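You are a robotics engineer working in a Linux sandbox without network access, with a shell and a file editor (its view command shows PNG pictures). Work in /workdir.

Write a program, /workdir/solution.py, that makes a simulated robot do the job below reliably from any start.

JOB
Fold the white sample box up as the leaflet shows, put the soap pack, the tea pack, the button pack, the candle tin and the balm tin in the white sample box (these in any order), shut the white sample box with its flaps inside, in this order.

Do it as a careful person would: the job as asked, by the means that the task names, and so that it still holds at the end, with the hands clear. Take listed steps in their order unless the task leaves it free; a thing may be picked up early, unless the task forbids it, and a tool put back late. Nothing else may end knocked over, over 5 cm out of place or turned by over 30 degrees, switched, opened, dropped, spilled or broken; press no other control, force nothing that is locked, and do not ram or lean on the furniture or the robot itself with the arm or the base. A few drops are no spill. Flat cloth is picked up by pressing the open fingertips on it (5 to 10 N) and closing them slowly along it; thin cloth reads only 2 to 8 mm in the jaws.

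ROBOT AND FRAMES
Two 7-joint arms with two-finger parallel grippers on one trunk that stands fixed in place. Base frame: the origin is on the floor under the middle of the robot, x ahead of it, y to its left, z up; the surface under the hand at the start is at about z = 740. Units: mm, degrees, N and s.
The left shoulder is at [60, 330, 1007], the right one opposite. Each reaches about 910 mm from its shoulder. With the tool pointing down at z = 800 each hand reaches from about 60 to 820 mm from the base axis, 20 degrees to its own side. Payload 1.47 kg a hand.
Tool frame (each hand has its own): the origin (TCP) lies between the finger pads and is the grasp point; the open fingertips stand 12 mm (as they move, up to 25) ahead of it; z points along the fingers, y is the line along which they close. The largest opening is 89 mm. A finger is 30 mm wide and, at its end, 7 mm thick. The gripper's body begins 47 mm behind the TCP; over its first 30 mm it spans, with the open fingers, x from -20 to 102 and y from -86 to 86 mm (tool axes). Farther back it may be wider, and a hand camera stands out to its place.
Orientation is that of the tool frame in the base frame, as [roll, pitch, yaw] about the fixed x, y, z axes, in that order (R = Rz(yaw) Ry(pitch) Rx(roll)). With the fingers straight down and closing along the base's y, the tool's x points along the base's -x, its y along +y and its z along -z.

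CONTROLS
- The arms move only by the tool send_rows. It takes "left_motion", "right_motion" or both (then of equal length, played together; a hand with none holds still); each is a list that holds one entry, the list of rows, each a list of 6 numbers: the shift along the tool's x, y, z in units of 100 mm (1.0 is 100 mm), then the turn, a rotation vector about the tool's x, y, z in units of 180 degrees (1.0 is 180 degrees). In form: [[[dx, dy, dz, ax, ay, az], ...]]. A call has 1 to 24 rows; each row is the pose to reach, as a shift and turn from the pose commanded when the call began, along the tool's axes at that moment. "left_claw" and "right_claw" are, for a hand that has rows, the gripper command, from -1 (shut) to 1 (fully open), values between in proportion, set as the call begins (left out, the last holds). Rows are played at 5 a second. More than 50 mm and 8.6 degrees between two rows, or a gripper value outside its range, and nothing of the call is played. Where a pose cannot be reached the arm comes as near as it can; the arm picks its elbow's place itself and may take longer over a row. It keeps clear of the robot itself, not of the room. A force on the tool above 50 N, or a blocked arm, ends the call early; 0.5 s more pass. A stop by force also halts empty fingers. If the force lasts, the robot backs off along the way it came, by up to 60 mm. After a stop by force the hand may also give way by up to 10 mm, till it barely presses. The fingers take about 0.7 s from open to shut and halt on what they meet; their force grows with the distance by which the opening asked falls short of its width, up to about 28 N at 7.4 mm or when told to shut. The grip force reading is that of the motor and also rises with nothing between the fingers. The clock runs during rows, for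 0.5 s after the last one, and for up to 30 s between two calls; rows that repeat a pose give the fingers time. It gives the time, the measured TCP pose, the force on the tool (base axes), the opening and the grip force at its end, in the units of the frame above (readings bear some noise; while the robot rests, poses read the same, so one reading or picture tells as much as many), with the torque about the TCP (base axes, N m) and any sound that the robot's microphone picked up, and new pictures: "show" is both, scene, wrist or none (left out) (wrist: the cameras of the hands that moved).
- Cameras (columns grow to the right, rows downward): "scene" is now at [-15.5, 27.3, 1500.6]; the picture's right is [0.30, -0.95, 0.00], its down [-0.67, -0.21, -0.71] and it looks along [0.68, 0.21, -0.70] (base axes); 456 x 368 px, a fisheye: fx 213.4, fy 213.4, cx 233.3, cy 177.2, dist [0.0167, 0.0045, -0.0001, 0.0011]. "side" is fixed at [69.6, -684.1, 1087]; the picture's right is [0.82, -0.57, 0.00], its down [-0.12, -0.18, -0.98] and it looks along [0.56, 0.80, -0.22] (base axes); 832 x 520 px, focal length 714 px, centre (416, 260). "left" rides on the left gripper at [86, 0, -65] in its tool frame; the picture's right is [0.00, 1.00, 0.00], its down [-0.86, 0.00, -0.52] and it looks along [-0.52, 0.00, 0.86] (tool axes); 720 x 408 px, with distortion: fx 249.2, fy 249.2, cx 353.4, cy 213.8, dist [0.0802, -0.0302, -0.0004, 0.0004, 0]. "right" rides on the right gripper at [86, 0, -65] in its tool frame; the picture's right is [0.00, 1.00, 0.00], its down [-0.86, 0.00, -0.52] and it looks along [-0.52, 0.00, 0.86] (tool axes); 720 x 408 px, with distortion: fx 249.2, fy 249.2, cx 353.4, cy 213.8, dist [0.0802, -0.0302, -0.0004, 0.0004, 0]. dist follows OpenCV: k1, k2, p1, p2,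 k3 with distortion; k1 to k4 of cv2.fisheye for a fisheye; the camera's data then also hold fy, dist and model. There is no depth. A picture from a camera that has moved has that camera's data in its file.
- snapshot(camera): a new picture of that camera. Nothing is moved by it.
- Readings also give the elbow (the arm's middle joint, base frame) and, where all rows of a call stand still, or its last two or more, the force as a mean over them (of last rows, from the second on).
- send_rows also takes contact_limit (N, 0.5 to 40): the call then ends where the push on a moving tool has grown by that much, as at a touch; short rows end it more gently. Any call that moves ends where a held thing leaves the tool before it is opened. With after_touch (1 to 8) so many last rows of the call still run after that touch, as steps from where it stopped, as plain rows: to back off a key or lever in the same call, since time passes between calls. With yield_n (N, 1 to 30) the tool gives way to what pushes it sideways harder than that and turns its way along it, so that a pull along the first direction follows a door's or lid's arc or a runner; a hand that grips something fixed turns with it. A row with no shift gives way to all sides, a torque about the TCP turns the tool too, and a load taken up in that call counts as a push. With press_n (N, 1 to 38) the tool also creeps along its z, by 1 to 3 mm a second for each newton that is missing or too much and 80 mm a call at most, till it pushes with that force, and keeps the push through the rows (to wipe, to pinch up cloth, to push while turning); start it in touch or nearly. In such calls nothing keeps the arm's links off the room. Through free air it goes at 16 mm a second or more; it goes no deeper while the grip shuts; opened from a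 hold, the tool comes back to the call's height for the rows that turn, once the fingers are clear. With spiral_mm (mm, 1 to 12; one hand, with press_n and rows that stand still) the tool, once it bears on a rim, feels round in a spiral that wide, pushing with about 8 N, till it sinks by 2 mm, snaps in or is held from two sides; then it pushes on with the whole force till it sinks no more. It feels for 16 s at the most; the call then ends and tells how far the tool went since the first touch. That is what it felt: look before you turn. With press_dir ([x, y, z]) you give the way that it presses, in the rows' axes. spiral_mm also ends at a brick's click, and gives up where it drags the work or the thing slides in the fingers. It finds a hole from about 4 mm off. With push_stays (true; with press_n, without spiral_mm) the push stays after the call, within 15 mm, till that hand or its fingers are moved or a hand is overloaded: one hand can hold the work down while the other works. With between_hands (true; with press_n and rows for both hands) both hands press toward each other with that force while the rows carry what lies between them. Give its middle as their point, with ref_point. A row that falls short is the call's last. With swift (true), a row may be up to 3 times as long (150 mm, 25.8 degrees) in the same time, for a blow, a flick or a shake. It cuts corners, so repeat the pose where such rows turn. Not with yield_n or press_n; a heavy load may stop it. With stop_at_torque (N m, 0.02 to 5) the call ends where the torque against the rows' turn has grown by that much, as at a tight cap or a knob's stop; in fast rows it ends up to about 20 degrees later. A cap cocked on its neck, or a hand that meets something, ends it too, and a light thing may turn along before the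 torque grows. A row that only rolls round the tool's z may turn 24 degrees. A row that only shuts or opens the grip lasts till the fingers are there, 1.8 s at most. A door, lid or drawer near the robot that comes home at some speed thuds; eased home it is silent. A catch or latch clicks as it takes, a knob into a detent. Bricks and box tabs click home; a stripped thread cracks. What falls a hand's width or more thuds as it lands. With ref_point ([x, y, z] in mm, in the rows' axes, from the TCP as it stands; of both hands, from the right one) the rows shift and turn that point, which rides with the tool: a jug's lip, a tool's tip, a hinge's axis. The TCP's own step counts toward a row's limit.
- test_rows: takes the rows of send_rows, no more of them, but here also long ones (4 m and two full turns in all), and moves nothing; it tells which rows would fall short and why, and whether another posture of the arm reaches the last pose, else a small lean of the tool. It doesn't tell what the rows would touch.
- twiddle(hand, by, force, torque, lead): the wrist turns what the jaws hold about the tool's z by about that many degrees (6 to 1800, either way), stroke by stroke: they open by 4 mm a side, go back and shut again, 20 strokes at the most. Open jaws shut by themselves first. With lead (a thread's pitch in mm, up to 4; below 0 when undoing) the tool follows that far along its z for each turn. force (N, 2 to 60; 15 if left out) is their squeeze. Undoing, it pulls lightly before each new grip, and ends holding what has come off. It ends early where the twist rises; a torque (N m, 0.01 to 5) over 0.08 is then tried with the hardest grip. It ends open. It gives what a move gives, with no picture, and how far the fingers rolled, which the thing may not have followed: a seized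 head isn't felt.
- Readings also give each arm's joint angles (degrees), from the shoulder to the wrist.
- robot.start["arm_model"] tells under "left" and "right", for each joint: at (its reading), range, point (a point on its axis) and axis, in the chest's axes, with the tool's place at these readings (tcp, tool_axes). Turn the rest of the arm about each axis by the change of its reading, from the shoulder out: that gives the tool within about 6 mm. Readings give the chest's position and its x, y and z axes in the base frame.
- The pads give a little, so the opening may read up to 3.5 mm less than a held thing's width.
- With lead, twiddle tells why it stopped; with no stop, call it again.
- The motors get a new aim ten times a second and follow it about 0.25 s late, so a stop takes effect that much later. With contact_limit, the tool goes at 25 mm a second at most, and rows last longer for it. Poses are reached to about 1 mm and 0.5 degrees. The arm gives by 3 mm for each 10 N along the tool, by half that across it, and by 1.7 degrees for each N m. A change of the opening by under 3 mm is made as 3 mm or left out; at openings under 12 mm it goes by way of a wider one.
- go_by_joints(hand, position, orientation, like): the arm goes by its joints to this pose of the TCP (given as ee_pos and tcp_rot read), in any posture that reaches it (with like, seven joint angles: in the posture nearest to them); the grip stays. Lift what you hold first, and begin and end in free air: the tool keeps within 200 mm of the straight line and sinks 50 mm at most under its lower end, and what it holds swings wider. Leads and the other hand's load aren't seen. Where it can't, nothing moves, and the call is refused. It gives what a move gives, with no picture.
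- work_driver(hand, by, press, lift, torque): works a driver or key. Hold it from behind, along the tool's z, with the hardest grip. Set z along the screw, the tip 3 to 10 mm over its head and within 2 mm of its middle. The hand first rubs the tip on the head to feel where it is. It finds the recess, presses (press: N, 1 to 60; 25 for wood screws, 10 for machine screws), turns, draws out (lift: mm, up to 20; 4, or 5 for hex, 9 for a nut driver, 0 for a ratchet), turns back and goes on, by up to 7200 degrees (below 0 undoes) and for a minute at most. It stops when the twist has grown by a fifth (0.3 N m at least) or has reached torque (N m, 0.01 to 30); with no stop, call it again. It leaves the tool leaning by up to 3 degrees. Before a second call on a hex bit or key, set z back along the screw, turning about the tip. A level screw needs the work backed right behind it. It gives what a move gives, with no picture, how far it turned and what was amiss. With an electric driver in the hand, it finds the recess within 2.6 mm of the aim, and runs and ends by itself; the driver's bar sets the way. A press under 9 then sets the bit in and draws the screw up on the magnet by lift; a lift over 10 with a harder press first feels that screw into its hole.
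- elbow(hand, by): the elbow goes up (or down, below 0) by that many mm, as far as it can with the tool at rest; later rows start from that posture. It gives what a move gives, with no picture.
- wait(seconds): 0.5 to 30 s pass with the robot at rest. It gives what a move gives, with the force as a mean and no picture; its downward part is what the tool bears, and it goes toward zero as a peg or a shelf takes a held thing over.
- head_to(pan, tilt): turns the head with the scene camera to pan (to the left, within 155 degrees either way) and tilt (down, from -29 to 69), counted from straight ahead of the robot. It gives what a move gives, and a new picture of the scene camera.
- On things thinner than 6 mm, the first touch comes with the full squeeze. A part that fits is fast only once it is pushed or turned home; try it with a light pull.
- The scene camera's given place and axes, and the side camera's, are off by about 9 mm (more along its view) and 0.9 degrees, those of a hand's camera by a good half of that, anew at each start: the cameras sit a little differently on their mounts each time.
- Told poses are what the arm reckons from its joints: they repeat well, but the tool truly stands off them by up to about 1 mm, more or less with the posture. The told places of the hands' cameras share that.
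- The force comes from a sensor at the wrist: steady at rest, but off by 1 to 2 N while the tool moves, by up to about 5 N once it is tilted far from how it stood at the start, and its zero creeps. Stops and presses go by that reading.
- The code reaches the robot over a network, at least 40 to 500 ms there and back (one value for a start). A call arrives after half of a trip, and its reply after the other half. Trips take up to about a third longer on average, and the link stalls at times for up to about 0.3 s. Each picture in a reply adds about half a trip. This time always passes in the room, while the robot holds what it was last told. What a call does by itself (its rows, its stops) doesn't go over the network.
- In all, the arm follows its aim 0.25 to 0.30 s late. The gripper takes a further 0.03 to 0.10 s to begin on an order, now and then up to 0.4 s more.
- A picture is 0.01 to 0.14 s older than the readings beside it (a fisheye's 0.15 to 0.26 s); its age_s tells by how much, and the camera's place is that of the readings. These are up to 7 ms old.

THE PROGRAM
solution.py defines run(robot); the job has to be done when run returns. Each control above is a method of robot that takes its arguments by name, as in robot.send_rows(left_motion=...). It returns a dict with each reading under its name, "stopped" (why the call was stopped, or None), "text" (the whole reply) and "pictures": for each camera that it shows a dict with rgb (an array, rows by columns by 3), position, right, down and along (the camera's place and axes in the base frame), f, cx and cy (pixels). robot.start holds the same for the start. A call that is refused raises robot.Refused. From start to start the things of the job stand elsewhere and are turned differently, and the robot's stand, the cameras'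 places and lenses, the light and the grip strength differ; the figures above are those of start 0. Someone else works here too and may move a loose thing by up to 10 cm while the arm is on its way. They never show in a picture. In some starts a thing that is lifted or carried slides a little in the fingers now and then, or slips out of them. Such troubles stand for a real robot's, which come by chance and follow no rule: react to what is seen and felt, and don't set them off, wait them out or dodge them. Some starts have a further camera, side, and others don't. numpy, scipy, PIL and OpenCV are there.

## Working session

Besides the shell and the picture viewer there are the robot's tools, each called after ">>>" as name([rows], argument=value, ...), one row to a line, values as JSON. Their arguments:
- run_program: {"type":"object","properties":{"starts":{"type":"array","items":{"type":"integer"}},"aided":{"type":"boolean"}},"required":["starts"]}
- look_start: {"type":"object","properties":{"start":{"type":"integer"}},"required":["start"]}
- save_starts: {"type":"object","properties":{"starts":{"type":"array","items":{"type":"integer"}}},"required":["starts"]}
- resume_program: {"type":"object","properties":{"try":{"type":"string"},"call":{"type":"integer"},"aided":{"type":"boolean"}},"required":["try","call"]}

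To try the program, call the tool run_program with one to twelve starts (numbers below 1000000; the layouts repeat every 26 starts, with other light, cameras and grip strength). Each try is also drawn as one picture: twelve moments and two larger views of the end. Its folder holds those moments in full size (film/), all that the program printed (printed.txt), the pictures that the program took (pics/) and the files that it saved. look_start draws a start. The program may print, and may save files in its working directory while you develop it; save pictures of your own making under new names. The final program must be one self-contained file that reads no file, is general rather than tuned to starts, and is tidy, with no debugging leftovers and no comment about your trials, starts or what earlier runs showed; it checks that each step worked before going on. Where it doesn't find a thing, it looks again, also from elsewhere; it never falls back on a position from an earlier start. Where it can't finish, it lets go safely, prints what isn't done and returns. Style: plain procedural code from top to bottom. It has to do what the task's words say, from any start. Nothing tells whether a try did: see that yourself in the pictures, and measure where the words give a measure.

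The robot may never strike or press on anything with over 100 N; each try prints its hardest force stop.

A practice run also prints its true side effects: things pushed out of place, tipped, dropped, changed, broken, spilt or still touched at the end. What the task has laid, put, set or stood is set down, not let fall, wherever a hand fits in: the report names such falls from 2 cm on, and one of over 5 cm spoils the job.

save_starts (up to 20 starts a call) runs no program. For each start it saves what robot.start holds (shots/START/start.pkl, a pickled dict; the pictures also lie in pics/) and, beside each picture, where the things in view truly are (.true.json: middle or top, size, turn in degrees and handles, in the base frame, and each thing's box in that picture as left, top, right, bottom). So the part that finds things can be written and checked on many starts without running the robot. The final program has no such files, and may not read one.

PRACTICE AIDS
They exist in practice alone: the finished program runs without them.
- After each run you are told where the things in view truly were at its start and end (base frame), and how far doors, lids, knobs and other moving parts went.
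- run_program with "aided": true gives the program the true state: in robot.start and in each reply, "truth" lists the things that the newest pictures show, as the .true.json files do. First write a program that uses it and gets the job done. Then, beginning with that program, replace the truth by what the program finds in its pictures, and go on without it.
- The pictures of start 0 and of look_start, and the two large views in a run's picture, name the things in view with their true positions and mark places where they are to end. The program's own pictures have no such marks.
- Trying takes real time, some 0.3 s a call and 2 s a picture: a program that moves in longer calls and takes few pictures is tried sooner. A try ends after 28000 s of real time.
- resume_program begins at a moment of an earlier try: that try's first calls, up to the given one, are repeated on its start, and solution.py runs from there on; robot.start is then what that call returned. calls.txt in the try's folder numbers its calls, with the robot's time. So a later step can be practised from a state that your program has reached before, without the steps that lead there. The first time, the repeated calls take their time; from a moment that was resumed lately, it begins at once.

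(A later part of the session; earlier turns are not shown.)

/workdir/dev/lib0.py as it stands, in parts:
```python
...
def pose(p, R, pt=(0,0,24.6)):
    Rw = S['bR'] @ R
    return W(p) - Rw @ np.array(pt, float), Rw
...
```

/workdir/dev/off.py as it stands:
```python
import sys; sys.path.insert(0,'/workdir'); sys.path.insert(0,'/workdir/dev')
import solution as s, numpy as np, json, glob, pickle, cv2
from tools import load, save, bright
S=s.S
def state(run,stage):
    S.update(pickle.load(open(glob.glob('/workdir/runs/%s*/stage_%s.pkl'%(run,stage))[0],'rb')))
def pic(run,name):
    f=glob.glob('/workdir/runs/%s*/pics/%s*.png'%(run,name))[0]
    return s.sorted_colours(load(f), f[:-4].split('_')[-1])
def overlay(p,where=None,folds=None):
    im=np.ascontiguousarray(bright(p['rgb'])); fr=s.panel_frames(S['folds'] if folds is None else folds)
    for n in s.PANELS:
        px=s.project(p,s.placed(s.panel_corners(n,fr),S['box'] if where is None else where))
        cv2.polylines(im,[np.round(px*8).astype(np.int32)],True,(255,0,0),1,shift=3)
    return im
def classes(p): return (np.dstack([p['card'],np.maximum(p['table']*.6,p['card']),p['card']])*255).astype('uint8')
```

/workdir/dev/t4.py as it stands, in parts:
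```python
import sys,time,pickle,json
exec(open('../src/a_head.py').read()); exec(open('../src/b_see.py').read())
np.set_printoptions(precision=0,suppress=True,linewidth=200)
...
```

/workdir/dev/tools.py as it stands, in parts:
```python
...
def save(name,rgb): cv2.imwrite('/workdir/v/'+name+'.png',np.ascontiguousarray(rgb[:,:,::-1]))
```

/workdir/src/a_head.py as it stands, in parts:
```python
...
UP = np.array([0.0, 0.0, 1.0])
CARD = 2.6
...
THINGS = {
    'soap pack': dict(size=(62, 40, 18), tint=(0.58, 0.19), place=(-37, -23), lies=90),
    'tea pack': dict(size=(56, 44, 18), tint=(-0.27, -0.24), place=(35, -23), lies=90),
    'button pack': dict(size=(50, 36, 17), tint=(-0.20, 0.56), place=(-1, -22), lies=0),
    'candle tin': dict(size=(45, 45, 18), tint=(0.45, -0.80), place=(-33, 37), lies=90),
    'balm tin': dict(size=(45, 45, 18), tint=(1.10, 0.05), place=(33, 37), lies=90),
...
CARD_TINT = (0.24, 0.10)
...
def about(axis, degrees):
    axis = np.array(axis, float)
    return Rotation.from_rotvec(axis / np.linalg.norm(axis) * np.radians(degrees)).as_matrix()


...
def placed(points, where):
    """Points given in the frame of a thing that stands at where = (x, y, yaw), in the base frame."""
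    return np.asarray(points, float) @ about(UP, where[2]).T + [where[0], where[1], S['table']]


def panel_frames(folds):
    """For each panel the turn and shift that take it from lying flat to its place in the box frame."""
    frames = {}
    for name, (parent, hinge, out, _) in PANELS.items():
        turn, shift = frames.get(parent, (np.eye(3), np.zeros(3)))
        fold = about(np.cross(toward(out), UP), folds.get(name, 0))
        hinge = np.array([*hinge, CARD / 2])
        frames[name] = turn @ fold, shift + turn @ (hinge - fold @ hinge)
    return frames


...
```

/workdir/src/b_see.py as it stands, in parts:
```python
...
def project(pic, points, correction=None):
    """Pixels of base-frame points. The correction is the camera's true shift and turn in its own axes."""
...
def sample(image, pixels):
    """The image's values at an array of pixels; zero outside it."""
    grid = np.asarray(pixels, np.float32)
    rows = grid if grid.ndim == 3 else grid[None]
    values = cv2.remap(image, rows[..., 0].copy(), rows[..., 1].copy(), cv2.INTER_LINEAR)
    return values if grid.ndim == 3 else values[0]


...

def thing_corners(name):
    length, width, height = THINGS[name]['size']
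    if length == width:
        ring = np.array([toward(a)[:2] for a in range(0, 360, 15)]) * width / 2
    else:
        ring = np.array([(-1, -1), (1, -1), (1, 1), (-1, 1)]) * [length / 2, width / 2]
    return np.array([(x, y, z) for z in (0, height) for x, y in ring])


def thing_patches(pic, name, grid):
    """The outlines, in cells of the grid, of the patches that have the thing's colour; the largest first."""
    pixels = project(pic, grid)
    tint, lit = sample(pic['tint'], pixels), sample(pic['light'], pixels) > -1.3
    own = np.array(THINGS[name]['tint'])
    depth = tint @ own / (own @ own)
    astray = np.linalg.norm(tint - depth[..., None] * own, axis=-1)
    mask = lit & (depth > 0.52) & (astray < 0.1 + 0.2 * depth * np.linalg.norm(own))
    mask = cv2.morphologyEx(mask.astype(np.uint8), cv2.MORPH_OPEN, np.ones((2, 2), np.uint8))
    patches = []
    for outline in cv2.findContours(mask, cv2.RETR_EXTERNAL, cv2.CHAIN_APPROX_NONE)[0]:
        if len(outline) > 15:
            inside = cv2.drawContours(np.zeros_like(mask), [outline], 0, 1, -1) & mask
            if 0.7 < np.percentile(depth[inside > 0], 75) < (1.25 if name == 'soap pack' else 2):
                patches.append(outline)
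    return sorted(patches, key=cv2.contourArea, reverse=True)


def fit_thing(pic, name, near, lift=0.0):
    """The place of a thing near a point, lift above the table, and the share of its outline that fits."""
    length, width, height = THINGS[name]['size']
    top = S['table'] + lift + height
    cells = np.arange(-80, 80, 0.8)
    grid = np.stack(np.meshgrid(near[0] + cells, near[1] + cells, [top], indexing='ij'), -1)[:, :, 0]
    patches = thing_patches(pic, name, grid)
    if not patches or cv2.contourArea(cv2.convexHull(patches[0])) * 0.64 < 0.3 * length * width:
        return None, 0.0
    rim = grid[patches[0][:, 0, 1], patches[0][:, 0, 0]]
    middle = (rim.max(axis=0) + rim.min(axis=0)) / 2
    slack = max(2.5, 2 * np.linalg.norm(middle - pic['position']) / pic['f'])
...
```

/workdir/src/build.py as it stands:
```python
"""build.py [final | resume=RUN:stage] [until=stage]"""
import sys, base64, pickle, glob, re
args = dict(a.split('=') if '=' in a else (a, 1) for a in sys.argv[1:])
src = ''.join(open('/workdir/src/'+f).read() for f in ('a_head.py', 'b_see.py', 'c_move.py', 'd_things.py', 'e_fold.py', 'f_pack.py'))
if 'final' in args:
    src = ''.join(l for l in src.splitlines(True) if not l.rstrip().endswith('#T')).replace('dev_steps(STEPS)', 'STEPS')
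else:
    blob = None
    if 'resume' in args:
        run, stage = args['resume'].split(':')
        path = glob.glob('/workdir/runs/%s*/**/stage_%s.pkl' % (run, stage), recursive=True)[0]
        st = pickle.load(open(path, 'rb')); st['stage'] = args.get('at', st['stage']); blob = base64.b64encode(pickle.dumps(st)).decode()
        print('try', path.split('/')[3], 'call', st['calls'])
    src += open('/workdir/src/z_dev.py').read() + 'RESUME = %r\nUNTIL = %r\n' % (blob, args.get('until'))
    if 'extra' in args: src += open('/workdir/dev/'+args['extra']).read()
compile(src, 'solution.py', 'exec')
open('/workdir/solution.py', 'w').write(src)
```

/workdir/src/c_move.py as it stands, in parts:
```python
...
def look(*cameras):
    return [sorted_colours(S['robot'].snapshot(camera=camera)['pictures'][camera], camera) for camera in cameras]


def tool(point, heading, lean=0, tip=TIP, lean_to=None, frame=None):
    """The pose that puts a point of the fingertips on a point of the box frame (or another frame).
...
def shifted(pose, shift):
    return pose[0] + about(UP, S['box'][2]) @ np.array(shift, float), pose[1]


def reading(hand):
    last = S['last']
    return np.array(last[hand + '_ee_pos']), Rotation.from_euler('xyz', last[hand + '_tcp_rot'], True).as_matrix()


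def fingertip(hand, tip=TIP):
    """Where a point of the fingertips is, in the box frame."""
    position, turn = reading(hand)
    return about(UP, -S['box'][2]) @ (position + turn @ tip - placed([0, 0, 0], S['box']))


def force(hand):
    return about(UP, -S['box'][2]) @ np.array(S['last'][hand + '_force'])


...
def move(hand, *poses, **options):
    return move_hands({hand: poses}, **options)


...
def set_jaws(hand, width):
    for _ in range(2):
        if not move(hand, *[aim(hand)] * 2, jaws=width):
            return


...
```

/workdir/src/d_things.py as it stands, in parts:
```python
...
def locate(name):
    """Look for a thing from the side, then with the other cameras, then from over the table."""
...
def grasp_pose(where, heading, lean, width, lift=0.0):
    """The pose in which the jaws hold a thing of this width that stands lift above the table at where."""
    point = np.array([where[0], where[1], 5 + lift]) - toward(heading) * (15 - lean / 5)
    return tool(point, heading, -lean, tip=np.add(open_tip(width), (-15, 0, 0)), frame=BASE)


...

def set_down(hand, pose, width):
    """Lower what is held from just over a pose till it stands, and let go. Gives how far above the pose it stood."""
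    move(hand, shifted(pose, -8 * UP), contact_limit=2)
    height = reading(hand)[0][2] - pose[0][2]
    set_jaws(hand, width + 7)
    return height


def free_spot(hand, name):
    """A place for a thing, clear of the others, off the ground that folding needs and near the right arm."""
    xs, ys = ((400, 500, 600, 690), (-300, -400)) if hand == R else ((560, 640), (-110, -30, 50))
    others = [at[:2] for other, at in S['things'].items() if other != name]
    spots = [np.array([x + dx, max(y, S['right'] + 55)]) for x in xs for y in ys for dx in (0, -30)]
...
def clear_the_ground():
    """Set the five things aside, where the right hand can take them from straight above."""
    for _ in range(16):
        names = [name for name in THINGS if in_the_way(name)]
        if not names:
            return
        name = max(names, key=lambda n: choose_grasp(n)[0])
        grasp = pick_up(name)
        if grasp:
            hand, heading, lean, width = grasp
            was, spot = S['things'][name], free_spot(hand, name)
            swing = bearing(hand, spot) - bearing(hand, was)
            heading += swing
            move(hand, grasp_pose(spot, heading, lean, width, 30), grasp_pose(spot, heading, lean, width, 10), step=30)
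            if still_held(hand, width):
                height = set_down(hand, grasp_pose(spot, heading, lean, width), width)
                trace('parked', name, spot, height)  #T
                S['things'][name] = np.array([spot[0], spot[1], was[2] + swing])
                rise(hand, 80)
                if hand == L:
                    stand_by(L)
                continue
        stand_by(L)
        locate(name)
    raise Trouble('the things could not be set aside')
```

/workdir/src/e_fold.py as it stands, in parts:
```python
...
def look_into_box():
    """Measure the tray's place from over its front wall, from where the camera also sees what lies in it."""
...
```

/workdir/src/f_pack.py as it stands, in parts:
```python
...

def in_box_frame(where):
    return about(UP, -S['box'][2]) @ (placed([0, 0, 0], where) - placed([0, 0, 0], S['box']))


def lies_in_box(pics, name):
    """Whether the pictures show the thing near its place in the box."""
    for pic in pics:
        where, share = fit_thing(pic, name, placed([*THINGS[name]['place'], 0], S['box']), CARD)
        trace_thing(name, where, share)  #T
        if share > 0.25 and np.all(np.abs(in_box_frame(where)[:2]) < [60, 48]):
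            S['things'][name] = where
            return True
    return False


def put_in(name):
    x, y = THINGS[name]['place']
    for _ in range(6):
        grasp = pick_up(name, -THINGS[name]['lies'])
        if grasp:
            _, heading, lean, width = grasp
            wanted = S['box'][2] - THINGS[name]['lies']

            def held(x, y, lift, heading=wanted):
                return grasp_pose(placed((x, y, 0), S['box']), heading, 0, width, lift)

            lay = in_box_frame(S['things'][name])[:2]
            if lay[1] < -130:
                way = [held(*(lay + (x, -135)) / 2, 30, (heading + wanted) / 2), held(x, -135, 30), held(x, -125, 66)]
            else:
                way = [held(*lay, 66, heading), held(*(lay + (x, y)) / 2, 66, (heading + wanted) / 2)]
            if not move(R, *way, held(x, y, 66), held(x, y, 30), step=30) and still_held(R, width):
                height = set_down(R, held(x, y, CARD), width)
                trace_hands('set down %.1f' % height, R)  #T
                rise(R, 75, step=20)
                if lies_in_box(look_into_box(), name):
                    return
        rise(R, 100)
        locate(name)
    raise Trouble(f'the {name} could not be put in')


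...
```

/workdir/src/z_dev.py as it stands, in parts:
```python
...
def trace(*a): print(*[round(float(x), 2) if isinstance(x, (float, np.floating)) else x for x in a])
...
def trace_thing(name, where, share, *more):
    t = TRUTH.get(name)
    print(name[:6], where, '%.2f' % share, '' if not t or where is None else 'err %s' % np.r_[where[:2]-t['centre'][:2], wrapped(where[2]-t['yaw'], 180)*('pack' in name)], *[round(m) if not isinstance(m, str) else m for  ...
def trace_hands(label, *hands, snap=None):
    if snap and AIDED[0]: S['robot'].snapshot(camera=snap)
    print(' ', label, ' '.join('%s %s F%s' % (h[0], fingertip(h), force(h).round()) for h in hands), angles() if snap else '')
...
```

View /workdir/v/m.png

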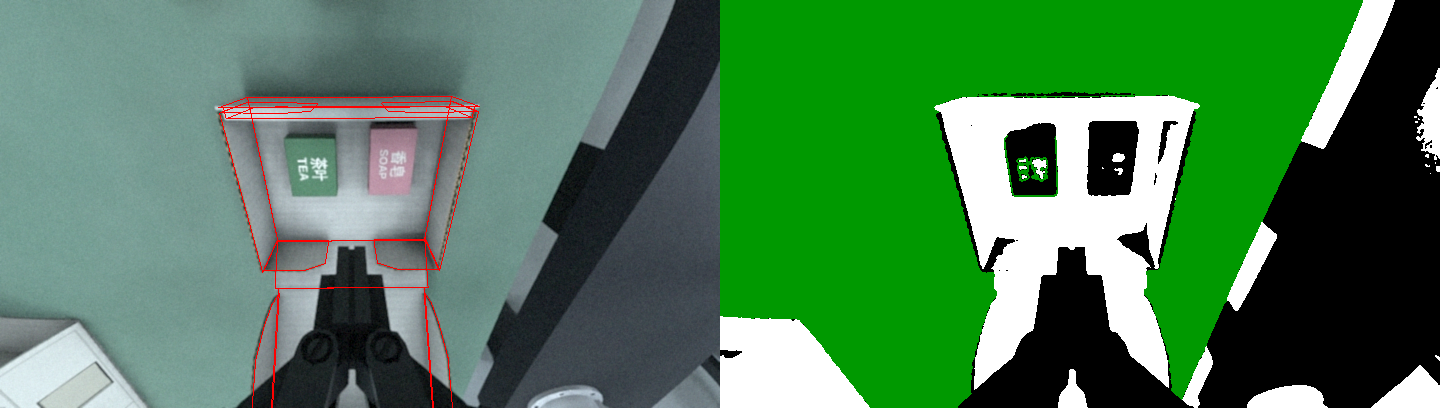

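```bash
cd /workdir; cat > dev/t6.py <<'E'
from off import *
import glob
np.set_printoptions(precision=2)
state('047','pack')
S['box']=np.array([462.5,-132.4,0.1])
fs=sorted(glob.glob('/workdir/runs/047*/pics/*right.png'))
for f in fs[:12]:
  p=pic('047',f.split('/')[-1][:-4]); out=[]
  for name,near in (('tea pack',(500,-155)),('soap pack',(427,-157))):
    cells=np.arange(-18,18,0.8); top=S['table']+2.6+18
    grid=np.stack(np.meshgrid(near[0]+cells,near[1]+cells,[top],indexing='ij'),-1)[:,:,0]
    px=s.project(p,grid); t=s.sample(p['tint'],px); own=np.array(s.THINGS[name]['tint']); d=t@own/(own@own)
    out.append(np.percentile(d,[50,75,90]))
  print(f[-13:],out)
E
cd dev; python3 t6.py; ls /workdir/runs/*/pics/*.true.json 2>/dev/null | wc -l
```

```text
471_right.png [array([-0.67, -0.66, -0.65]), array([0.42, 0.42, 0.43])]
475_right.png [array([-0.47, -0.45, -0.43]), array([0.  , 0.  , 0.31])]
486_right.png [array([-0.66, -0.65, -0.64]), array([0.92, 1.01, 1.03])]
490_right.png [array([-0.42, -0.39,  0.  ]), array([0.65, 0.92, 1.01])]
503_right.png [array([0.5 , 0.63, 0.67]), array([0.96, 1.03, 1.05])]
507_right.png [array([0.25, 0.52, 0.62]), array([0.89, 0.99, 1.01])]
513_right.png [array([0.84, 0.94, 0.99]), array([0.91, 0.99, 1.02])]
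517_right.png [array([0.6 , 0.7 , 0.78]), array([1.  , 1.05, 1.06])]
524_right.png [array([0.32, 0.57, 0.61]), array([0.89, 0.98, 1.  ])]
530_right.png [array([0.81, 0.88, 0.92]), array([0.92, 1.  , 1.01])]
534_right.png [array([0.63, 0.72, 0.79]), array([1.01, 1.06, 1.07])]
541_right.png [array([0.35, 0.56, 0.61]), array([0.89, 0.98, 1.01])]
0
```

```bash
cd /workdir; python3 - <<'E'
def sub(p, old, new):
    s=open(p).read(); assert s.count(old)==1,(p,old,s.count(old)); open(p,'w').write(s.replace(old,new))
sub('src/a_head.py','''def panel_frames(folds):''','''def in_box_frame(points):
    return (np.asarray(points, float) - placed([0, 0, 0], S['box'])) @ about(UP, S['box'][2])


def in_tray(points):
    return np.all(np.abs(in_box_frame(points)[..., :2]) < [86, 76], axis=-1) & bool(S['firm'])


def panel_frames(folds):''')
sub('src/b_see.py','''    mask = lit & (depth > 0.52)''','''    depth = np.where(in_tray(grid), np.maximum(depth, np.minimum(depth * 1.5, 1)), depth)
    mask = lit & (depth > 0.52)''')
sub('src/b_see.py','''def fit_thing(pic, name, near, lift=0.0):
    """The place of a thing near a point, lift above the table, and the share of its outline that fits."""
    length, width, height = THINGS[name]['size']
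''','''def fit_thing(pic, name, near):
    """The place of a thing near a point, and the share of its outline that fits."""
    length, width, height = THINGS[name]['size']
    lift = CARD * in_tray([near[0], near[1], 0])
''')
sub('src/c_move.py',"return about(UP, -S['box'][2]) @ (position + turn @ tip - placed([0, 0, 0], S['box']))","return in_box_frame(position + turn @ tip)")
s=open('src/f_pack.py').read()
old=s[s.index('def in_box_frame'):s.index('def put_in')]
sub('src/f_pack.py',old,'''def lies_in_box(pics, name):
    """Whether the pictures show the thing in the tray, clear of where the lid's wings and flap go down."""
    where, share = fit_thing(pics[-1], name, placed([*THINGS[name]['place'], 0], S['box']))
    trace_thing(name, where, share)  #T
    if share < 0.25:
        return False
    S['things'][name] = where
    x, y, _ = in_box_frame(placed(thing_corners(name), where)).T
    return np.abs(x).max() < 79 and y.min() > -63 and y.max() < 76


''')
sub('src/f_pack.py',"lay = in_box_frame(S['things'][name])[:2]","lay = in_box_frame(placed([0, 0, 0], S['things'][name]))[:2]")
E
cd src; python3 build.py resume=045:end at=pack; cd ../dev; cat > t7.py <<'E'
from off import *
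import glob
state('047','pack'); S['box']=np.array([462.5,-132.4,0.1])
for n in ('503','507','524','541'):
    p=pic('047',n)
    for name in ('tea pack','soap pack'): print(n, s.lies_in_box([p],name))
E
python3 t7.py
```

```text
try 045_start2 call 406
tea pa [ 498.2 -154.6   86.2] 0.64  @0
503 True
soap p None 0.00  @0
503 False
tea pa [ 501.3 -156.5   89.7] 0.44  @0
507 True
soap p None 0.00  @0
507 False
tea pa [ 502.1 -156.3   89.7] 0.44  @0
524 True
soap p None 0.00  @0
524 False
tea pa [ 502.5 -156.3   89.9] 0.44  @0
541 True
soap p None 0.00  @0
541 False
```

>>> resume_program(try="045_start2", call=406, aided=true)

```text
start 2: the program ran to its end; ended at 992 s after 50 calls; force stops 0; side effects: none; picture: runs/048_start2/film.png
truly, at the start (base frame, mm): white sample box middle [526.0, 308.0, 741.0], turned 76.0 degrees; soap pack middle [533.0, 99.0, 749.0], turned 114.0 degrees; white sample box inside top [524.0, 308.0, 743.0], turned 76.0 degrees; tea pack middle [625.0, -1.0, 749.0], turned -108.0 degrees; button pack middle [730.0, 57.0, 748.0], turned 46.0 degrees; candle tin middle [731.0, -41.0, 749.0], turned 116.0 degrees; balm tin middle [840.0, -19.0, 749.0], turned 24.0 degrees; white sample box left back ear middle [400.0, 222.0, 741.0], turned to 0.0 degrees (shut 90.0, open 0.0); cap rail middle [644.0, -705.0, 749.0], turned -179.0 degrees; white sample box left side middle [499.0, 198.0, 741.0], turned to -0.0 degrees (shut 90.0, open 0.0); white sample box left lid wing middle [303.0, 257.0, 741.0], turned to 0.0 degrees (shut 90.0, open 0.0); white sample box back wall middle [425.0, 332.0, 741.0], turned to -0.0 degrees (shut 90.0, open 0.0); white sample box lid middle [330.0, 355.0, 741.0], turned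 to -0.0 degrees (shut 90.0, open 0.0); cap rail middle [644.0, -767.0, 749.0], turned -180.0 degrees; long strip middle [644.0, -833.0, 779.0], turned -180.0 degrees; white sample box left front ear middle [599.0, 174.0, 741.0], turned to -0.0 degrees (shut 90.0, open 0.0)
truly, at the end (base frame, mm): white sample box middle [463.0, -133.0, 741.0], turned 0.0 degrees; soap pack middle [425.0, -157.0, 752.0], turned 90.0 degrees; white sample box inside top [463.0, -131.0, 743.0], turned 0.0 degrees; tea pack middle [689.0, -301.0, 749.0], turned -136.0 degrees; button pack middle [566.0, -400.0, 748.0], turned 8.0 degrees; candle tin middle [567.0, -300.0, 749.0], turned 96.0 degrees; balm tin middle [468.0, -300.0, 749.0], turned 10.0 degrees; white sample box lid flap middle [462.0, 77.0, 890.0], turned to 84.4 degrees (shut 90.0, open 0.0); white sample box lid middle [462.0, 37.0, 824.0], turned to 0.3 degrees (shut 90.0, open 0.0); white sample box left lid wing middle [377.0, 25.0, 841.0], turned to 81.7 degrees (shut 90.0, open 0.0); white sample box right lid wing middle [547.0, 26.0, 842.0], turned to 83.0 degrees (shut 90.0, open 0.0); white sample box wall top middle [463.0, -207.0, 795.0], turned to 90.3 degrees (shut 90.0, open 0.0); white sample box inner wall middle [463.0, -203.0, 768.0], turned to 89.0 degrees (shut 90.0, open 0.0); white sample box front wall middle [463.0, -210.0, 768.0], turned to 89.5 degrees (shut 90.0, open 0.0); white sample box left side middle [376.0, -133.0, 768.0], turned to 89.9 degrees (shut 90.0, open 0.0); white sample box back wall middle [462.0, -37.0, 759.0], turned to 41.5 degrees (shut 90.0, open 0.0)
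truly, parts that move: white sample box left back ear turns from 90 (shut) to 0 (open) degrees: 0 at the start, 0 to 88.4 on the way, 88.4 at the end; white sample box left side turns from 90 (shut) to 0 (open) degrees: -0 at the start, -0 to 89.9 on the way, 89.9 at the end; white sample box left lid wing turns from 90 (shut) to 0 (open) degrees: 0 at the start, 0 to 81.7 on the way, 81.7 at the end; white sample box back wall turns from 90 (shut) to 0 (open) degrees: -0 at the start, -0 to 41.6 on the way, 41.5 at the end; white sample box lid turns from 90 (shut) to 0 (open) degrees: -0 at the start, -0 to 0.3 on the way, 0.3 at the end; white sample box left front ear turns from 90 (shut) to 0 (open) degrees: -0 at the start, -0 to -0 on the way, -0 at the end; white sample box wall top turns from 90 (shut) to 0 (open) degrees: 90.3 at the start, 90.3 to 90.3 on the way, 90.3 at the end; white sample box front wall turns from 90 (shut) to 0 (open) degrees: 89.5 at the start, 89.5 to 89.5 on the way, 89.5 at the end
== pack @406 t=911 cpu 1
box [ 462.  -132.9   -0. ] 0.82 err [-1.   0.1 -0. ] LS=90 RS=89 LB=88 RB=89 FW=90 WT=90 IW=89 BW=42 FL=84 @409
soap p [ 690.  -401.9   66.3] 0.99 err [1.  1.1 0.3] right -115 0 40 @413
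held 40.1
  set down 1.2 r [-36.7 -23.2   8.2] F[-2. -1. -0.] 
box [ 461.9 -132.6    0. ] 0.82 err [-1.1  0.4  0. ] LW=82 RW=83 @424
soap p None 0.00  @424
soap p None 0.00  right -27 0 40 @434
Not done: the soap pack is not to be seen
```

```bash
cd /workdir; cat > dev/ed.py <<'E'
def sub(p, old, new):
    p='/workdir/src/'+p
    s=open(p).read(); assert s.count(old)==1,(p,old,s.count(old)); open(p,'w').write(s.replace(old,new))
def func(p, name, new):
    """replace a top-level function"""
    import re
    p='/workdir/src/'+p; s=open(p).read()
    m=re.search(r'^def %s\(.*?(?=^\S|\Z)'%name, s.replace('\0',''), re.S|re.M)
    i=s.index('def %s('%name); m2=re.search(r'\n\n\n(?=\S)', s[i:]); j=i+m2.start() if m2 else len(s.rstrip('\n'))
    open(p,'w').write(s[:i]+new.strip('\n')+s[j:])
E
cd dev; python3 - <<'E'
from ed import *
sub('b_see.py','''    astray = np.linalg.norm(tint - depth[..., None] * own, axis=-1)
    depth = np.where(in_tray(grid), np.maximum(depth, np.minimum(depth * 1.5, 1)), depth)
    mask = lit & (depth > 0.52) & (astray < 0.1 + 0.2 * depth * np.linalg.norm(own))
''','''    alike = np.linalg.norm(tint - depth[..., None] * own, axis=-1) < 0.1 + 0.2 * depth * np.linalg.norm(own)
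    background = in_tray(grid) * (own @ CARD_TINT) / (own @ own)
    depth = (depth - background) / (1 - background)
    mask = lit & alike & (depth > 0.52)
''')
E
cd ../src; python3 build.py resume=045:end at=pack; cd ../dev; python3 t7.py
```

```text
try 045_start2 call 406
tea pa [ 498.2 -153.8   88.5] 0.79  @0
503 True
soap p [ 425.7 -156.8   90.3] 0.86  @0
503 True
tea pa [ 496.8 -155.7   90.5] 0.45  @0
507 True
soap p [ 425.8 -157.1   91.2] 0.68  @0
507 True
tea pa [ 501.2 -155.4   89.9] 0.46  @0
524 True
soap p [ 426.3 -156.9   91.9] 0.68  @0
524 True
tea pa [ 501.5 -155.5   89.8] 0.45  @0
541 True
soap p [ 426.7 -157.    91.6] 0.68  @0
541 True
```

>>> resume_program(try="045_start2", call=406, aided=true)

```text
start 2: the program ran to its end; ended at 1156 s after 139 calls; force stops 0; side effects: none; picture: runs/049_start2/film.png
truly, at the start (base frame, mm): white sample box middle [526.0, 308.0, 741.0], turned 76.0 degrees; soap pack middle [533.0, 99.0, 749.0], turned 114.0 degrees; white sample box inside top [524.0, 308.0, 743.0], turned 76.0 degrees; tea pack middle [625.0, -1.0, 749.0], turned -108.0 degrees; button pack middle [730.0, 57.0, 748.0], turned 46.0 degrees; candle tin middle [731.0, -41.0, 749.0], turned 116.0 degrees; balm tin middle [840.0, -19.0, 749.0], turned 24.0 degrees; white sample box left back ear middle [400.0, 222.0, 741.0], turned to 0.0 degrees (shut 90.0, open 0.0); cap rail middle [644.0, -705.0, 749.0], turned -179.0 degrees; white sample box left side middle [499.0, 198.0, 741.0], turned to -0.0 degrees (shut 90.0, open 0.0); white sample box left lid wing middle [303.0, 257.0, 741.0], turned to 0.0 degrees (shut 90.0, open 0.0); white sample box back wall middle [425.0, 332.0, 741.0], turned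 to -0.0 degrees (shut 90.0, open 0.0); white sample box lid middle [330.0, 355.0, 741.0], turned to -0.0 degrees (shut 90.0, open 0.0); cap rail middle [644.0, -767.0, 749.0], turned -180.0 degrees; long strip middle [644.0, -833.0, 779.0], turned -180.0 degrees; white sample box left front ear middle [599.0, 174.0, 741.0], turned to -0.0 degrees (shut 90.0, open 0.0)
truly, at the end (base frame, mm): white sample box middle [452.0, -139.0, 741.0], turned -1.0 degrees; soap pack middle [397.0, -162.0, 752.0], turned 89.0 degrees; white sample box inside top [452.0, -138.0, 743.0], turned -1.0 degrees; tea pack middle [506.0, -161.0, 752.0], turned 89.0 degrees; button pack middle [448.0, -161.0, 751.0], turned -1.0 degrees; candle tin middle [418.0, -104.0, 752.0], turned 88.0 degrees; balm tin middle [485.0, -105.0, 752.0], turned 8.0 degrees; white sample box lid flap middle [456.0, 74.0, 887.0], turned to 84.4 degrees (shut 90.0, open 0.0); white sample box lid middle [455.0, 32.0, 822.0], turned to -0.1 degrees (shut 90.0, open 0.0); white sample box right lid wing middle [539.0, 20.0, 840.0], turned to 83.0 degrees (shut 90.0, open 0.0); white sample box left lid wing middle [370.0, 23.0, 840.0], turned to 81.7 degrees (shut 90.0, open 0.0); white sample box wall top middle [450.0, -213.0, 795.0], turned to 90.2 degrees (shut 90.0, open 0.0); white sample box front wall middle [450.0, -216.0, 768.0], turned to 89.5 degrees (shut 90.0, open 0.0); white sample box inner wall middle [450.0, -209.0, 768.0], turned to 89.0 degrees (shut 90.0, open 0.0); white sample box right side middle [538.0, -141.0, 768.0], turned to 91.2 degrees (shut 90.0, open 0.0); white sample box back wall middle [454.0, -42.0, 759.0], turned to 40.6 degrees (shut 90.0, open 0.0)
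truly, parts that move: white sample box left back ear turns from 90 (shut) to 0 (open) degrees: 0 at the start, 0 to 88.4 on the way, 88.4 at the end; white sample box left side turns from 90 (shut) to 0 (open) degrees: -0 at the start, -0 to 89.9 on the way, 89.9 at the end; white sample box left lid wing turns from 90 (shut) to 0 (open) degrees: 0 at the start, 0 to 81.7 on the way, 81.7 at the end; white sample box back wall turns from 90 (shut) to 0 (open) degrees: -0 at the start, -0 to 41.6 on the way, 40.6 at the end; white sample box lid turns from 90 (shut) to 0 (open) degrees: -0 at the start, -0.1 to 0.3 on the way, -0.1 at the end; white sample box left front ear turns from 90 (shut) to 0 (open) degrees: -0 at the start, -0 to -0 on the way, -0 at the end; white sample box wall top turns from 90 (shut) to 0 (open) degrees: 90.3 at the start, 90.2 to 90.3 on the way, 90.2 at the end; white sample box front wall turns from 90 (shut) to 0 (open) degrees: 89.5 at the start, 89.5 to 89.5 on the way, 89.5 at the end
== pack @406 t=911 cpu 1
box [ 461.9 -132.9   -0.1] 0.84 err [-1.1  0.1 -0.1] LS=90 RS=89 LB=88 RB=89 FW=90 WT=90 IW=89 BW=42 FL=84 @409
soap p [ 690.2 -401.6   66.2] 0.99 err [1.2 1.4 0.2] right -115 0 40 @413
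held 40.1
  set down 6.0 r [-37.4 -22.8  13. ] F[-1. -1. -0.] 
box [ 462.  -132.9   -0.1] 0.87 err [-1.   0.1 -0.1] LW=82 RW=83 @424
soap p [ 425.5 -157.    89.8] 0.87 err [ 1.5  1.  -0.2] @424
tea pa [ 690.6 -299.4   43.9] 0.80 err [ 1.6  1.6 -0.1] right 44 0 44 @428
held 43.1
  set down 0.8 r [ 35.6 -23.3   7.8] F[-1. -1. -0.] 
box [ 462.  -133.1   -0.1] 0.84 err [-1.  -0.1 -0.1] RF=90 @440
tea pa [ 497.8 -154.9   88.1] 0.76 err [ 1.8 -0.9 -1.9] @440
button [ 566.2 -398.9  187.8] 1.00 err [ 0.2  1.1 -0.2] right 8 0 36 @452
held 35.5
  set down 1.3 r [ -0.8 -21.5   8.6] F[-1. -1. -0.] 
box [ 462.1 -133.3   -0.1] 0.82 err [-0.9 -0.3 -0.1]  @463
button [ 460.9 -155.6   -0.9] 0.70 err [ 0.9 -0.6 -0.9] @463
candle [ 569.1 -297.    -7.2] 0.57 err [2.1 3.  0. ] right -83 0 45 @467
held 44.8
  set down 1.0 r [-33.1  36.9   7.7] F[-1. -1. -0.] 
box [ 462.4 -132.9    0. ] 0.79 err [-0.6  0.1  0. ]  @478
candle [430.  -99.5  -4. ] 0.44 err [ 1.  -0.5  0. ] @478
balm t [ 468.9 -300.5    8.6] 0.61 err [ 0.9 -0.5 -0. ] right -90 0 45 @482
held 44.5
  set down 0.4 r [33.4 37.   7.1] F[-1. -1.  0.] 
box [ 462.2 -133.    -0.1] 0.81 err [-0.8 -0.  -0.1]  @493
balm t None 0.00  @493
balm t [496.9 -95.8  23.4] 0.46 err [1.9 0.2 0. ] right -37 0 45 @503
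balm t [ 487.5 -104.7    2.4] 0.38 err [ 2.5  0.3 -0. ] right -65 0 45 @514
balm t [ 486.9 -104.8    2.1] 0.40 err [ 1.9  0.2 -0. ] right -66 0 45 @522
balm t [ 487.3 -104.8    2.6] 0.40 err [ 2.3  0.2 -0. ] right -65 0 45 @530
balm t [ 487.1 -104.6    2.5] 0.43 err [ 2.1  0.4 -0. ] right -65 0 45 @538
Not done: the balm tin could not be put in
```

```bash
cd /workdir/dev; ls ../runs/049*/pics/*right.png | xargs -n1 basename | tr '\n' ' '; cat > t7.py <<'E'
from off import *
import glob
state('049','pack'); S['box']=np.array([462.2,-133,-0.1])
fs=[f.split('/')[-1][:-4] for f in sorted(glob.glob('/workdir/runs/049*/pics/*right.png'))]
p=pic('049',fs[10]); p2=pic('049',fs[9]); p3=pic('049',fs[7])
save('m',np.vstack([np.hstack([overlay(q),classes(q)]) for q in (p,p2,p3)]))
E
python3 t7.py
```

```text
471_right.png 475_right.png 486_right.png 490_right.png 503_right.png 515_right.png 527_right.png 531_right.png 542_right.png 546_right.png 558_right.png 562_right.png 568_right.png 575_right.png 579_right.png 583_right.png 587_right.png 591_right.png 595_right.png 599_right.png 603_right.png 611_right.png 
```

View /workdir/v/m.png

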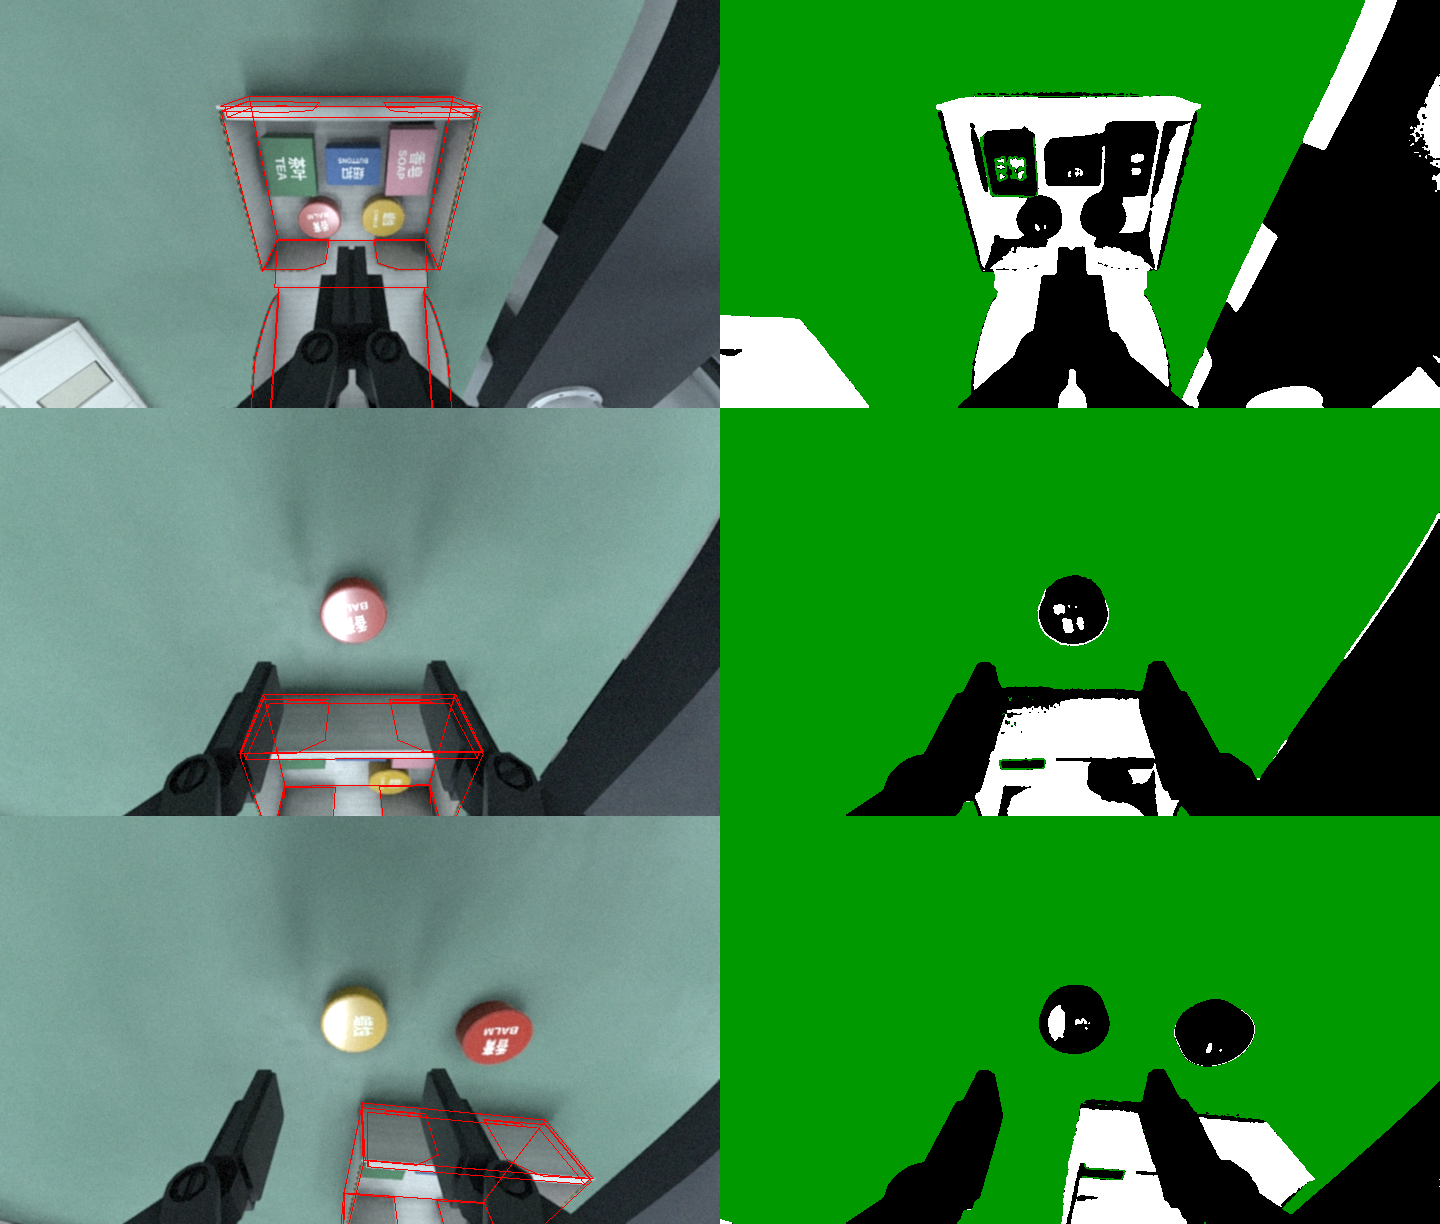

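```bash
cd /workdir/dev; cat > t7.py <<'E'
from off import *
import glob
np.set_printoptions(precision=2,linewidth=250)
state('049','pack'); S['box']=np.array([462.2,-133,-0.1])
for n,row,c0,c1 in (('546',190,318,392),('558',208,296,344),('531',195,318,392),('558',150,384,440)):
    p=pic('049',n)
    print(n); sl=slice(c0,c1,4)
    print(p['rgb'][row,sl].T); print((p['tint'][row,sl]-s.CARD_TINT).T); print(p['light'][row,sl])
E
python3 t7.py
```

```text
546
[[ 49  46  59 125 164 162 155 138 123 112 103 100  95  95  90  80  44  33  43]
 [ 64  56  30 102 155 154 144 122  99  86  73  67  61  57  52  43  36  47  58]
 [ 62  54  30 109 165 163 154 130 103  90  77  70  62  58  52  44  32  44  54]]
[[-0.16 -0.06  0.59  0.27  0.15  0.14  0.15  0.2   0.29  0.34  0.42  0.47  0.52  0.58  0.61  0.67  0.31 -0.22 -0.2 ]
 [-0.06 -0.07 -0.04  0.02  0.02  0.02  0.02  0.02  0.01  0.01  0.01  0.   -0.01 -0.02 -0.02 -0.02 -0.12 -0.09 -0.09]]
[-0.17 -0.35 -0.69  0.29  0.67  0.67  0.61  0.45  0.24  0.11 -0.05 -0.14 -0.24 -0.31 -0.38 -0.56 -0.74 -0.49 -0.28]
558
[[ 67  67  91 112 117 120 125 137 151 101  52  58]
 [ 72  66  62  74  82  88  95 111 133  71  32  55]
 [ 75  68  62  77  86  91 101 118 142  75  33  57]]
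[[ 0.01  0.12  0.46  0.48  0.44  0.4   0.34  0.28  0.23  0.39  0.5   0.13]
 [ 0.   -0.01 -0.02  0.    0.01  0.01  0.02  0.02  0.03  0.01 -0.01 -0.  ]]
[-0.1  -0.22 -0.3  -0.07  0.02  0.1   0.19  0.34  0.44 -0.09 -0.76 -0.34]
531
[[ 52  56 117 175 174 172 166 149 134 125 120 114 110 107 109 106  96  43  45]
 [ 67  65 109 177 176 174 169 146 127 119 112 104 101  97  98  93  83  53  60]
 [ 66  53  76 162 165 162 158 127 102  89  80  69  62  56  55  49  44  43  57]]
[[-0.17 -0.04  0.14  0.08  0.07  0.06  0.06  0.09  0.12  0.13  0.14  0.16  0.17  0.18  0.19  0.2   0.21 -0.08 -0.2 ]
 [-0.06 -0.25 -0.37 -0.13 -0.09 -0.1  -0.1  -0.17 -0.25 -0.32 -0.37 -0.44 -0.5  -0.57 -0.62 -0.66 -0.64 -0.25 -0.09]]
[-0.16 -0.19  0.3   0.76  0.79  0.77  0.75  0.61  0.47  0.41  0.33  0.28  0.24  0.21  0.19  0.16  0.03 -0.37 -0.26]
558
[[ 43  39  93  92 105 106  91  90  88  91  86  82  78  50]
 [ 46  29  70  68  89  94  69  69  69  71  65  61  60  52]
 [ 49  35  81  78  98 102  79  77  77  80  75  71  69  55]]
[[0.01 0.33 0.35 0.36 0.26 0.21 0.33 0.34 0.31 0.31 0.33 0.36 0.31 0.06]
 [0.02 0.12 0.1  0.1  0.07 0.05 0.09 0.08 0.08 0.08 0.09 0.11 0.08 0.02]]
[-0.55 -0.78 -0.13 -0.14  0.06  0.11 -0.1  -0.13 -0.11 -0.1  -0.17 -0.25 -0.27 -0.41]
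```

```bash
cd /workdir/dev; python3 - <<'E'
from ed import *
func('b_see.py','thing_patches','''
def thing_patches(pic, name, grid):
    """The outlines, in cells of the grid, of the patches that have the thing's colour; the largest first."""
    pixels = project(pic, grid)
    tint, light = sample(pic['tint'], pixels), sample(pic['light'], pixels)
    own = np.array(THINGS[name]['tint'])
    depth = tint @ own / (own @ own)
    alike = np.linalg.norm(tint - depth[..., None] * own, axis=-1) < 0.1 + 0.2 * depth * np.linalg.norm(own)
    background = in_tray(grid) * (own @ CARD_TINT) / (own @ own)
    contrast = (depth - background) / (1 - background)
    mask = (light > -1.3) & alike & (contrast > 0.52)
    if is_tin(name):
        # Glare on the glossy lid makes its colour pale, but leaves the hue.
        hue = (own - CARD_TINT) / np.linalg.norm(own - CARD_TINT)
        mask |= (light > -0.2) & ((tint - CARD_TINT) @ hue > 0.12) & (np.abs((tint - CARD_TINT) @ [hue[1], -hue[0]]) < 0.07)
    mask = cv2.morphologyEx(mask.astype(np.uint8), cv2.MORPH_OPEN, np.ones((2, 2), np.uint8))
    patches = []
    for outline in cv2.findContours(mask, cv2.RETR_EXTERNAL, cv2.CHAIN_APPROX_NONE)[0]:
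        if len(outline) > 15:
            inside = cv2.drawContours(np.zeros_like(mask), [outline], 0, 1, -1) & mask
            fullest = np.percentile(np.maximum(depth, contrast)[inside > 0], 90)
            if (0.62 if is_tin(name) else 0.72) < fullest < (1.3 if name == 'soap pack' else 2):
                patches.append(outline)
    return sorted(patches, key=cv2.contourArea, reverse=True)
''')
sub('b_see.py','''def thing_corners(name):''','''def is_tin(name):
    return name.endswith('tin')


def thing_corners(name):''')
E
cd ../src; python3 build.py resume=045:end at=pack; cd ../dev; ls; ls ../shots/3 ../shots/3/pics; cat > t7.py <<'E'
from off import *
state('049','pack'); S['box']=np.array([462.2,-133,-0.1])
for n,name,near in (('546','balm tin',(468,-300)),('531','candle tin',(567,-300)),('531','balm tin',(468,-300)),('558','balm tin',(495,-96)),('558','candle tin',(429,-96)),('558','soap pack',(407,-156)),('558','tea pack',(516,-156)),('558','button pack',(460,-155)),('542','candle tin',(429,-96)),('542','balm tin',(429,-96)),('503','balm tin',(429,-150)),('546','soap pack',(468,-300)),('579','balm tin',(485,-105)),('587','balm tin',(485,-105))):
    print(n,name,near,*s.fit_thing(pic('049',n),name,near))
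E
python3 t7.py
```

```text
try 045_start2 call 406
e1.py
ed.py
fitc.py
kin.py
lib.py
lib0.py
m1.py
m2.py
m3.py
m4.py
mont.py
off.py
probe.py
st1.py
t1.py
t2.py
t3.py
t4.py
t5.py
t6.py
t7.py
tools.py
../shots/3:
pics
start.pkl

../shots/3/pics:
000_left.json
000_left.png
000_left.true.json
000_right.json
000_right.png
000_right.true.json
000_scene.json
000_scene.png
000_scene.true.json
000_side.json
000_side.png
000_side.true.json
546 balm tin (468, -300) [ 469.2 -299.5    8.5] 0.7625269275552586
531 candle tin (567, -300) [ 568.6 -297.9    1.1] 0.9680745476364035
531 balm tin (468, -300) [ 470.5 -300.     9.1] 0.6606727223190747
558 balm tin (495, -96) [494.9 -95.1  17.2] 0.41829284046618287
558 candle tin (429, -96) [430.6 -96.9   3.8] 0.5532028468870647
558 soap pack (407, -156) [ 410.1 -155.8   90.4] 0.49986170150608644
558 tea pack (516, -156) [ 520.7 -153.9   90. ] 0.44382377585477845
558 button pack (460, -155) [ 461.2 -155.4  179.3] 0.7124853756767696
542 candle tin (429, -96) [430.8 -96.7  -4.4] 0.6197454999905422
542 balm tin (429, -96) None 0.0
503 balm tin (429, -150) None 0.0
546 soap pack (468, -300) None 0.0
579 balm tin (485, -105) [ 487.6 -104.6    2.3] 0.3806179209862737
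587 balm tin (485, -105) [ 487.  -104.7    2.1] 0.3979652909299107
```

```bash
cd /workdir/dev; python3 - <<'E'
from ed import *
func('f_pack.py','lies_in_box','''
def lies_in_box(name):
    """Look into the tray, from another side too if need be. Tells whether the thing lies there."""
    for x in (0, 80, -80):
        move(R, tool((x, -20, 150), -90), jaws=0)
        where, share = fit_thing(look(R)[0], name, placed([*THINGS[name]['place'], 0], S['box']))
        trace_thing(name, where, share)  #T
        if share > 0.25 and in_tray(where):
            S['things'][name] = where
            return True
    return False


def clear_of_walls(name):
    """Whether a thing in the tray leaves room for the lid's wings and flap."""
    x, y, _ = in_box_frame(placed(thing_corners(name), S['things'][name])).T
    return np.abs(x).max() < 81 and y.min() > -64
''')
sub('f_pack.py','''                if lies_in_box(look_into_box(), name):
                    return
''','''                look_into_box()
                if lies_in_box(name) and clear_of_walls(name):
                    return
''')
sub('f_pack.py','''        put_in(name)


def shut''','''        put_in(name)
    for name in THINGS:
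        if not lies_in_box(name):
            locate(name)
            if not in_tray(S['things'][name]):
                put_in(name)


def shut''')
func('d_things.py','set_down','''
def set_down(hand, pose, width):
    """Lower what is held from just over a pose till it stands, and let go."""
    height = np.inf
    for limit in (2, 3, 3):
        move(hand, shifted(pose, -8 * UP), contact_limit=limit)
        was, height = height, reading(hand)[0][2] - pose[0][2]
        if height < 3 or was - height < 2:
            break
    trace('  set down', height, force(hand))  #T
    set_jaws(hand, width + 7)
''')
sub('d_things.py','''                height = set_down(hand, grasp_pose(spot, heading, lean, width), width)
                trace('parked', name, spot, height)  #T
''','''                set_down(hand, grasp_pose(spot, heading, lean, width), width)
''')
sub('f_pack.py','''                height = set_down(R, held(x, y, CARD), width)
                trace_hands('set down %.1f' % height, R)  #T
''','''                set_down(R, held(x, y, CARD), width)
''')
sub('b_see.py',"in_tray([near[0], near[1], 0])","in_tray([near[0], near[1], 0])")
E
cd ../src; python3 build.py resume=045:end at=pack
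```

```text
try 045_start2 call 406
```

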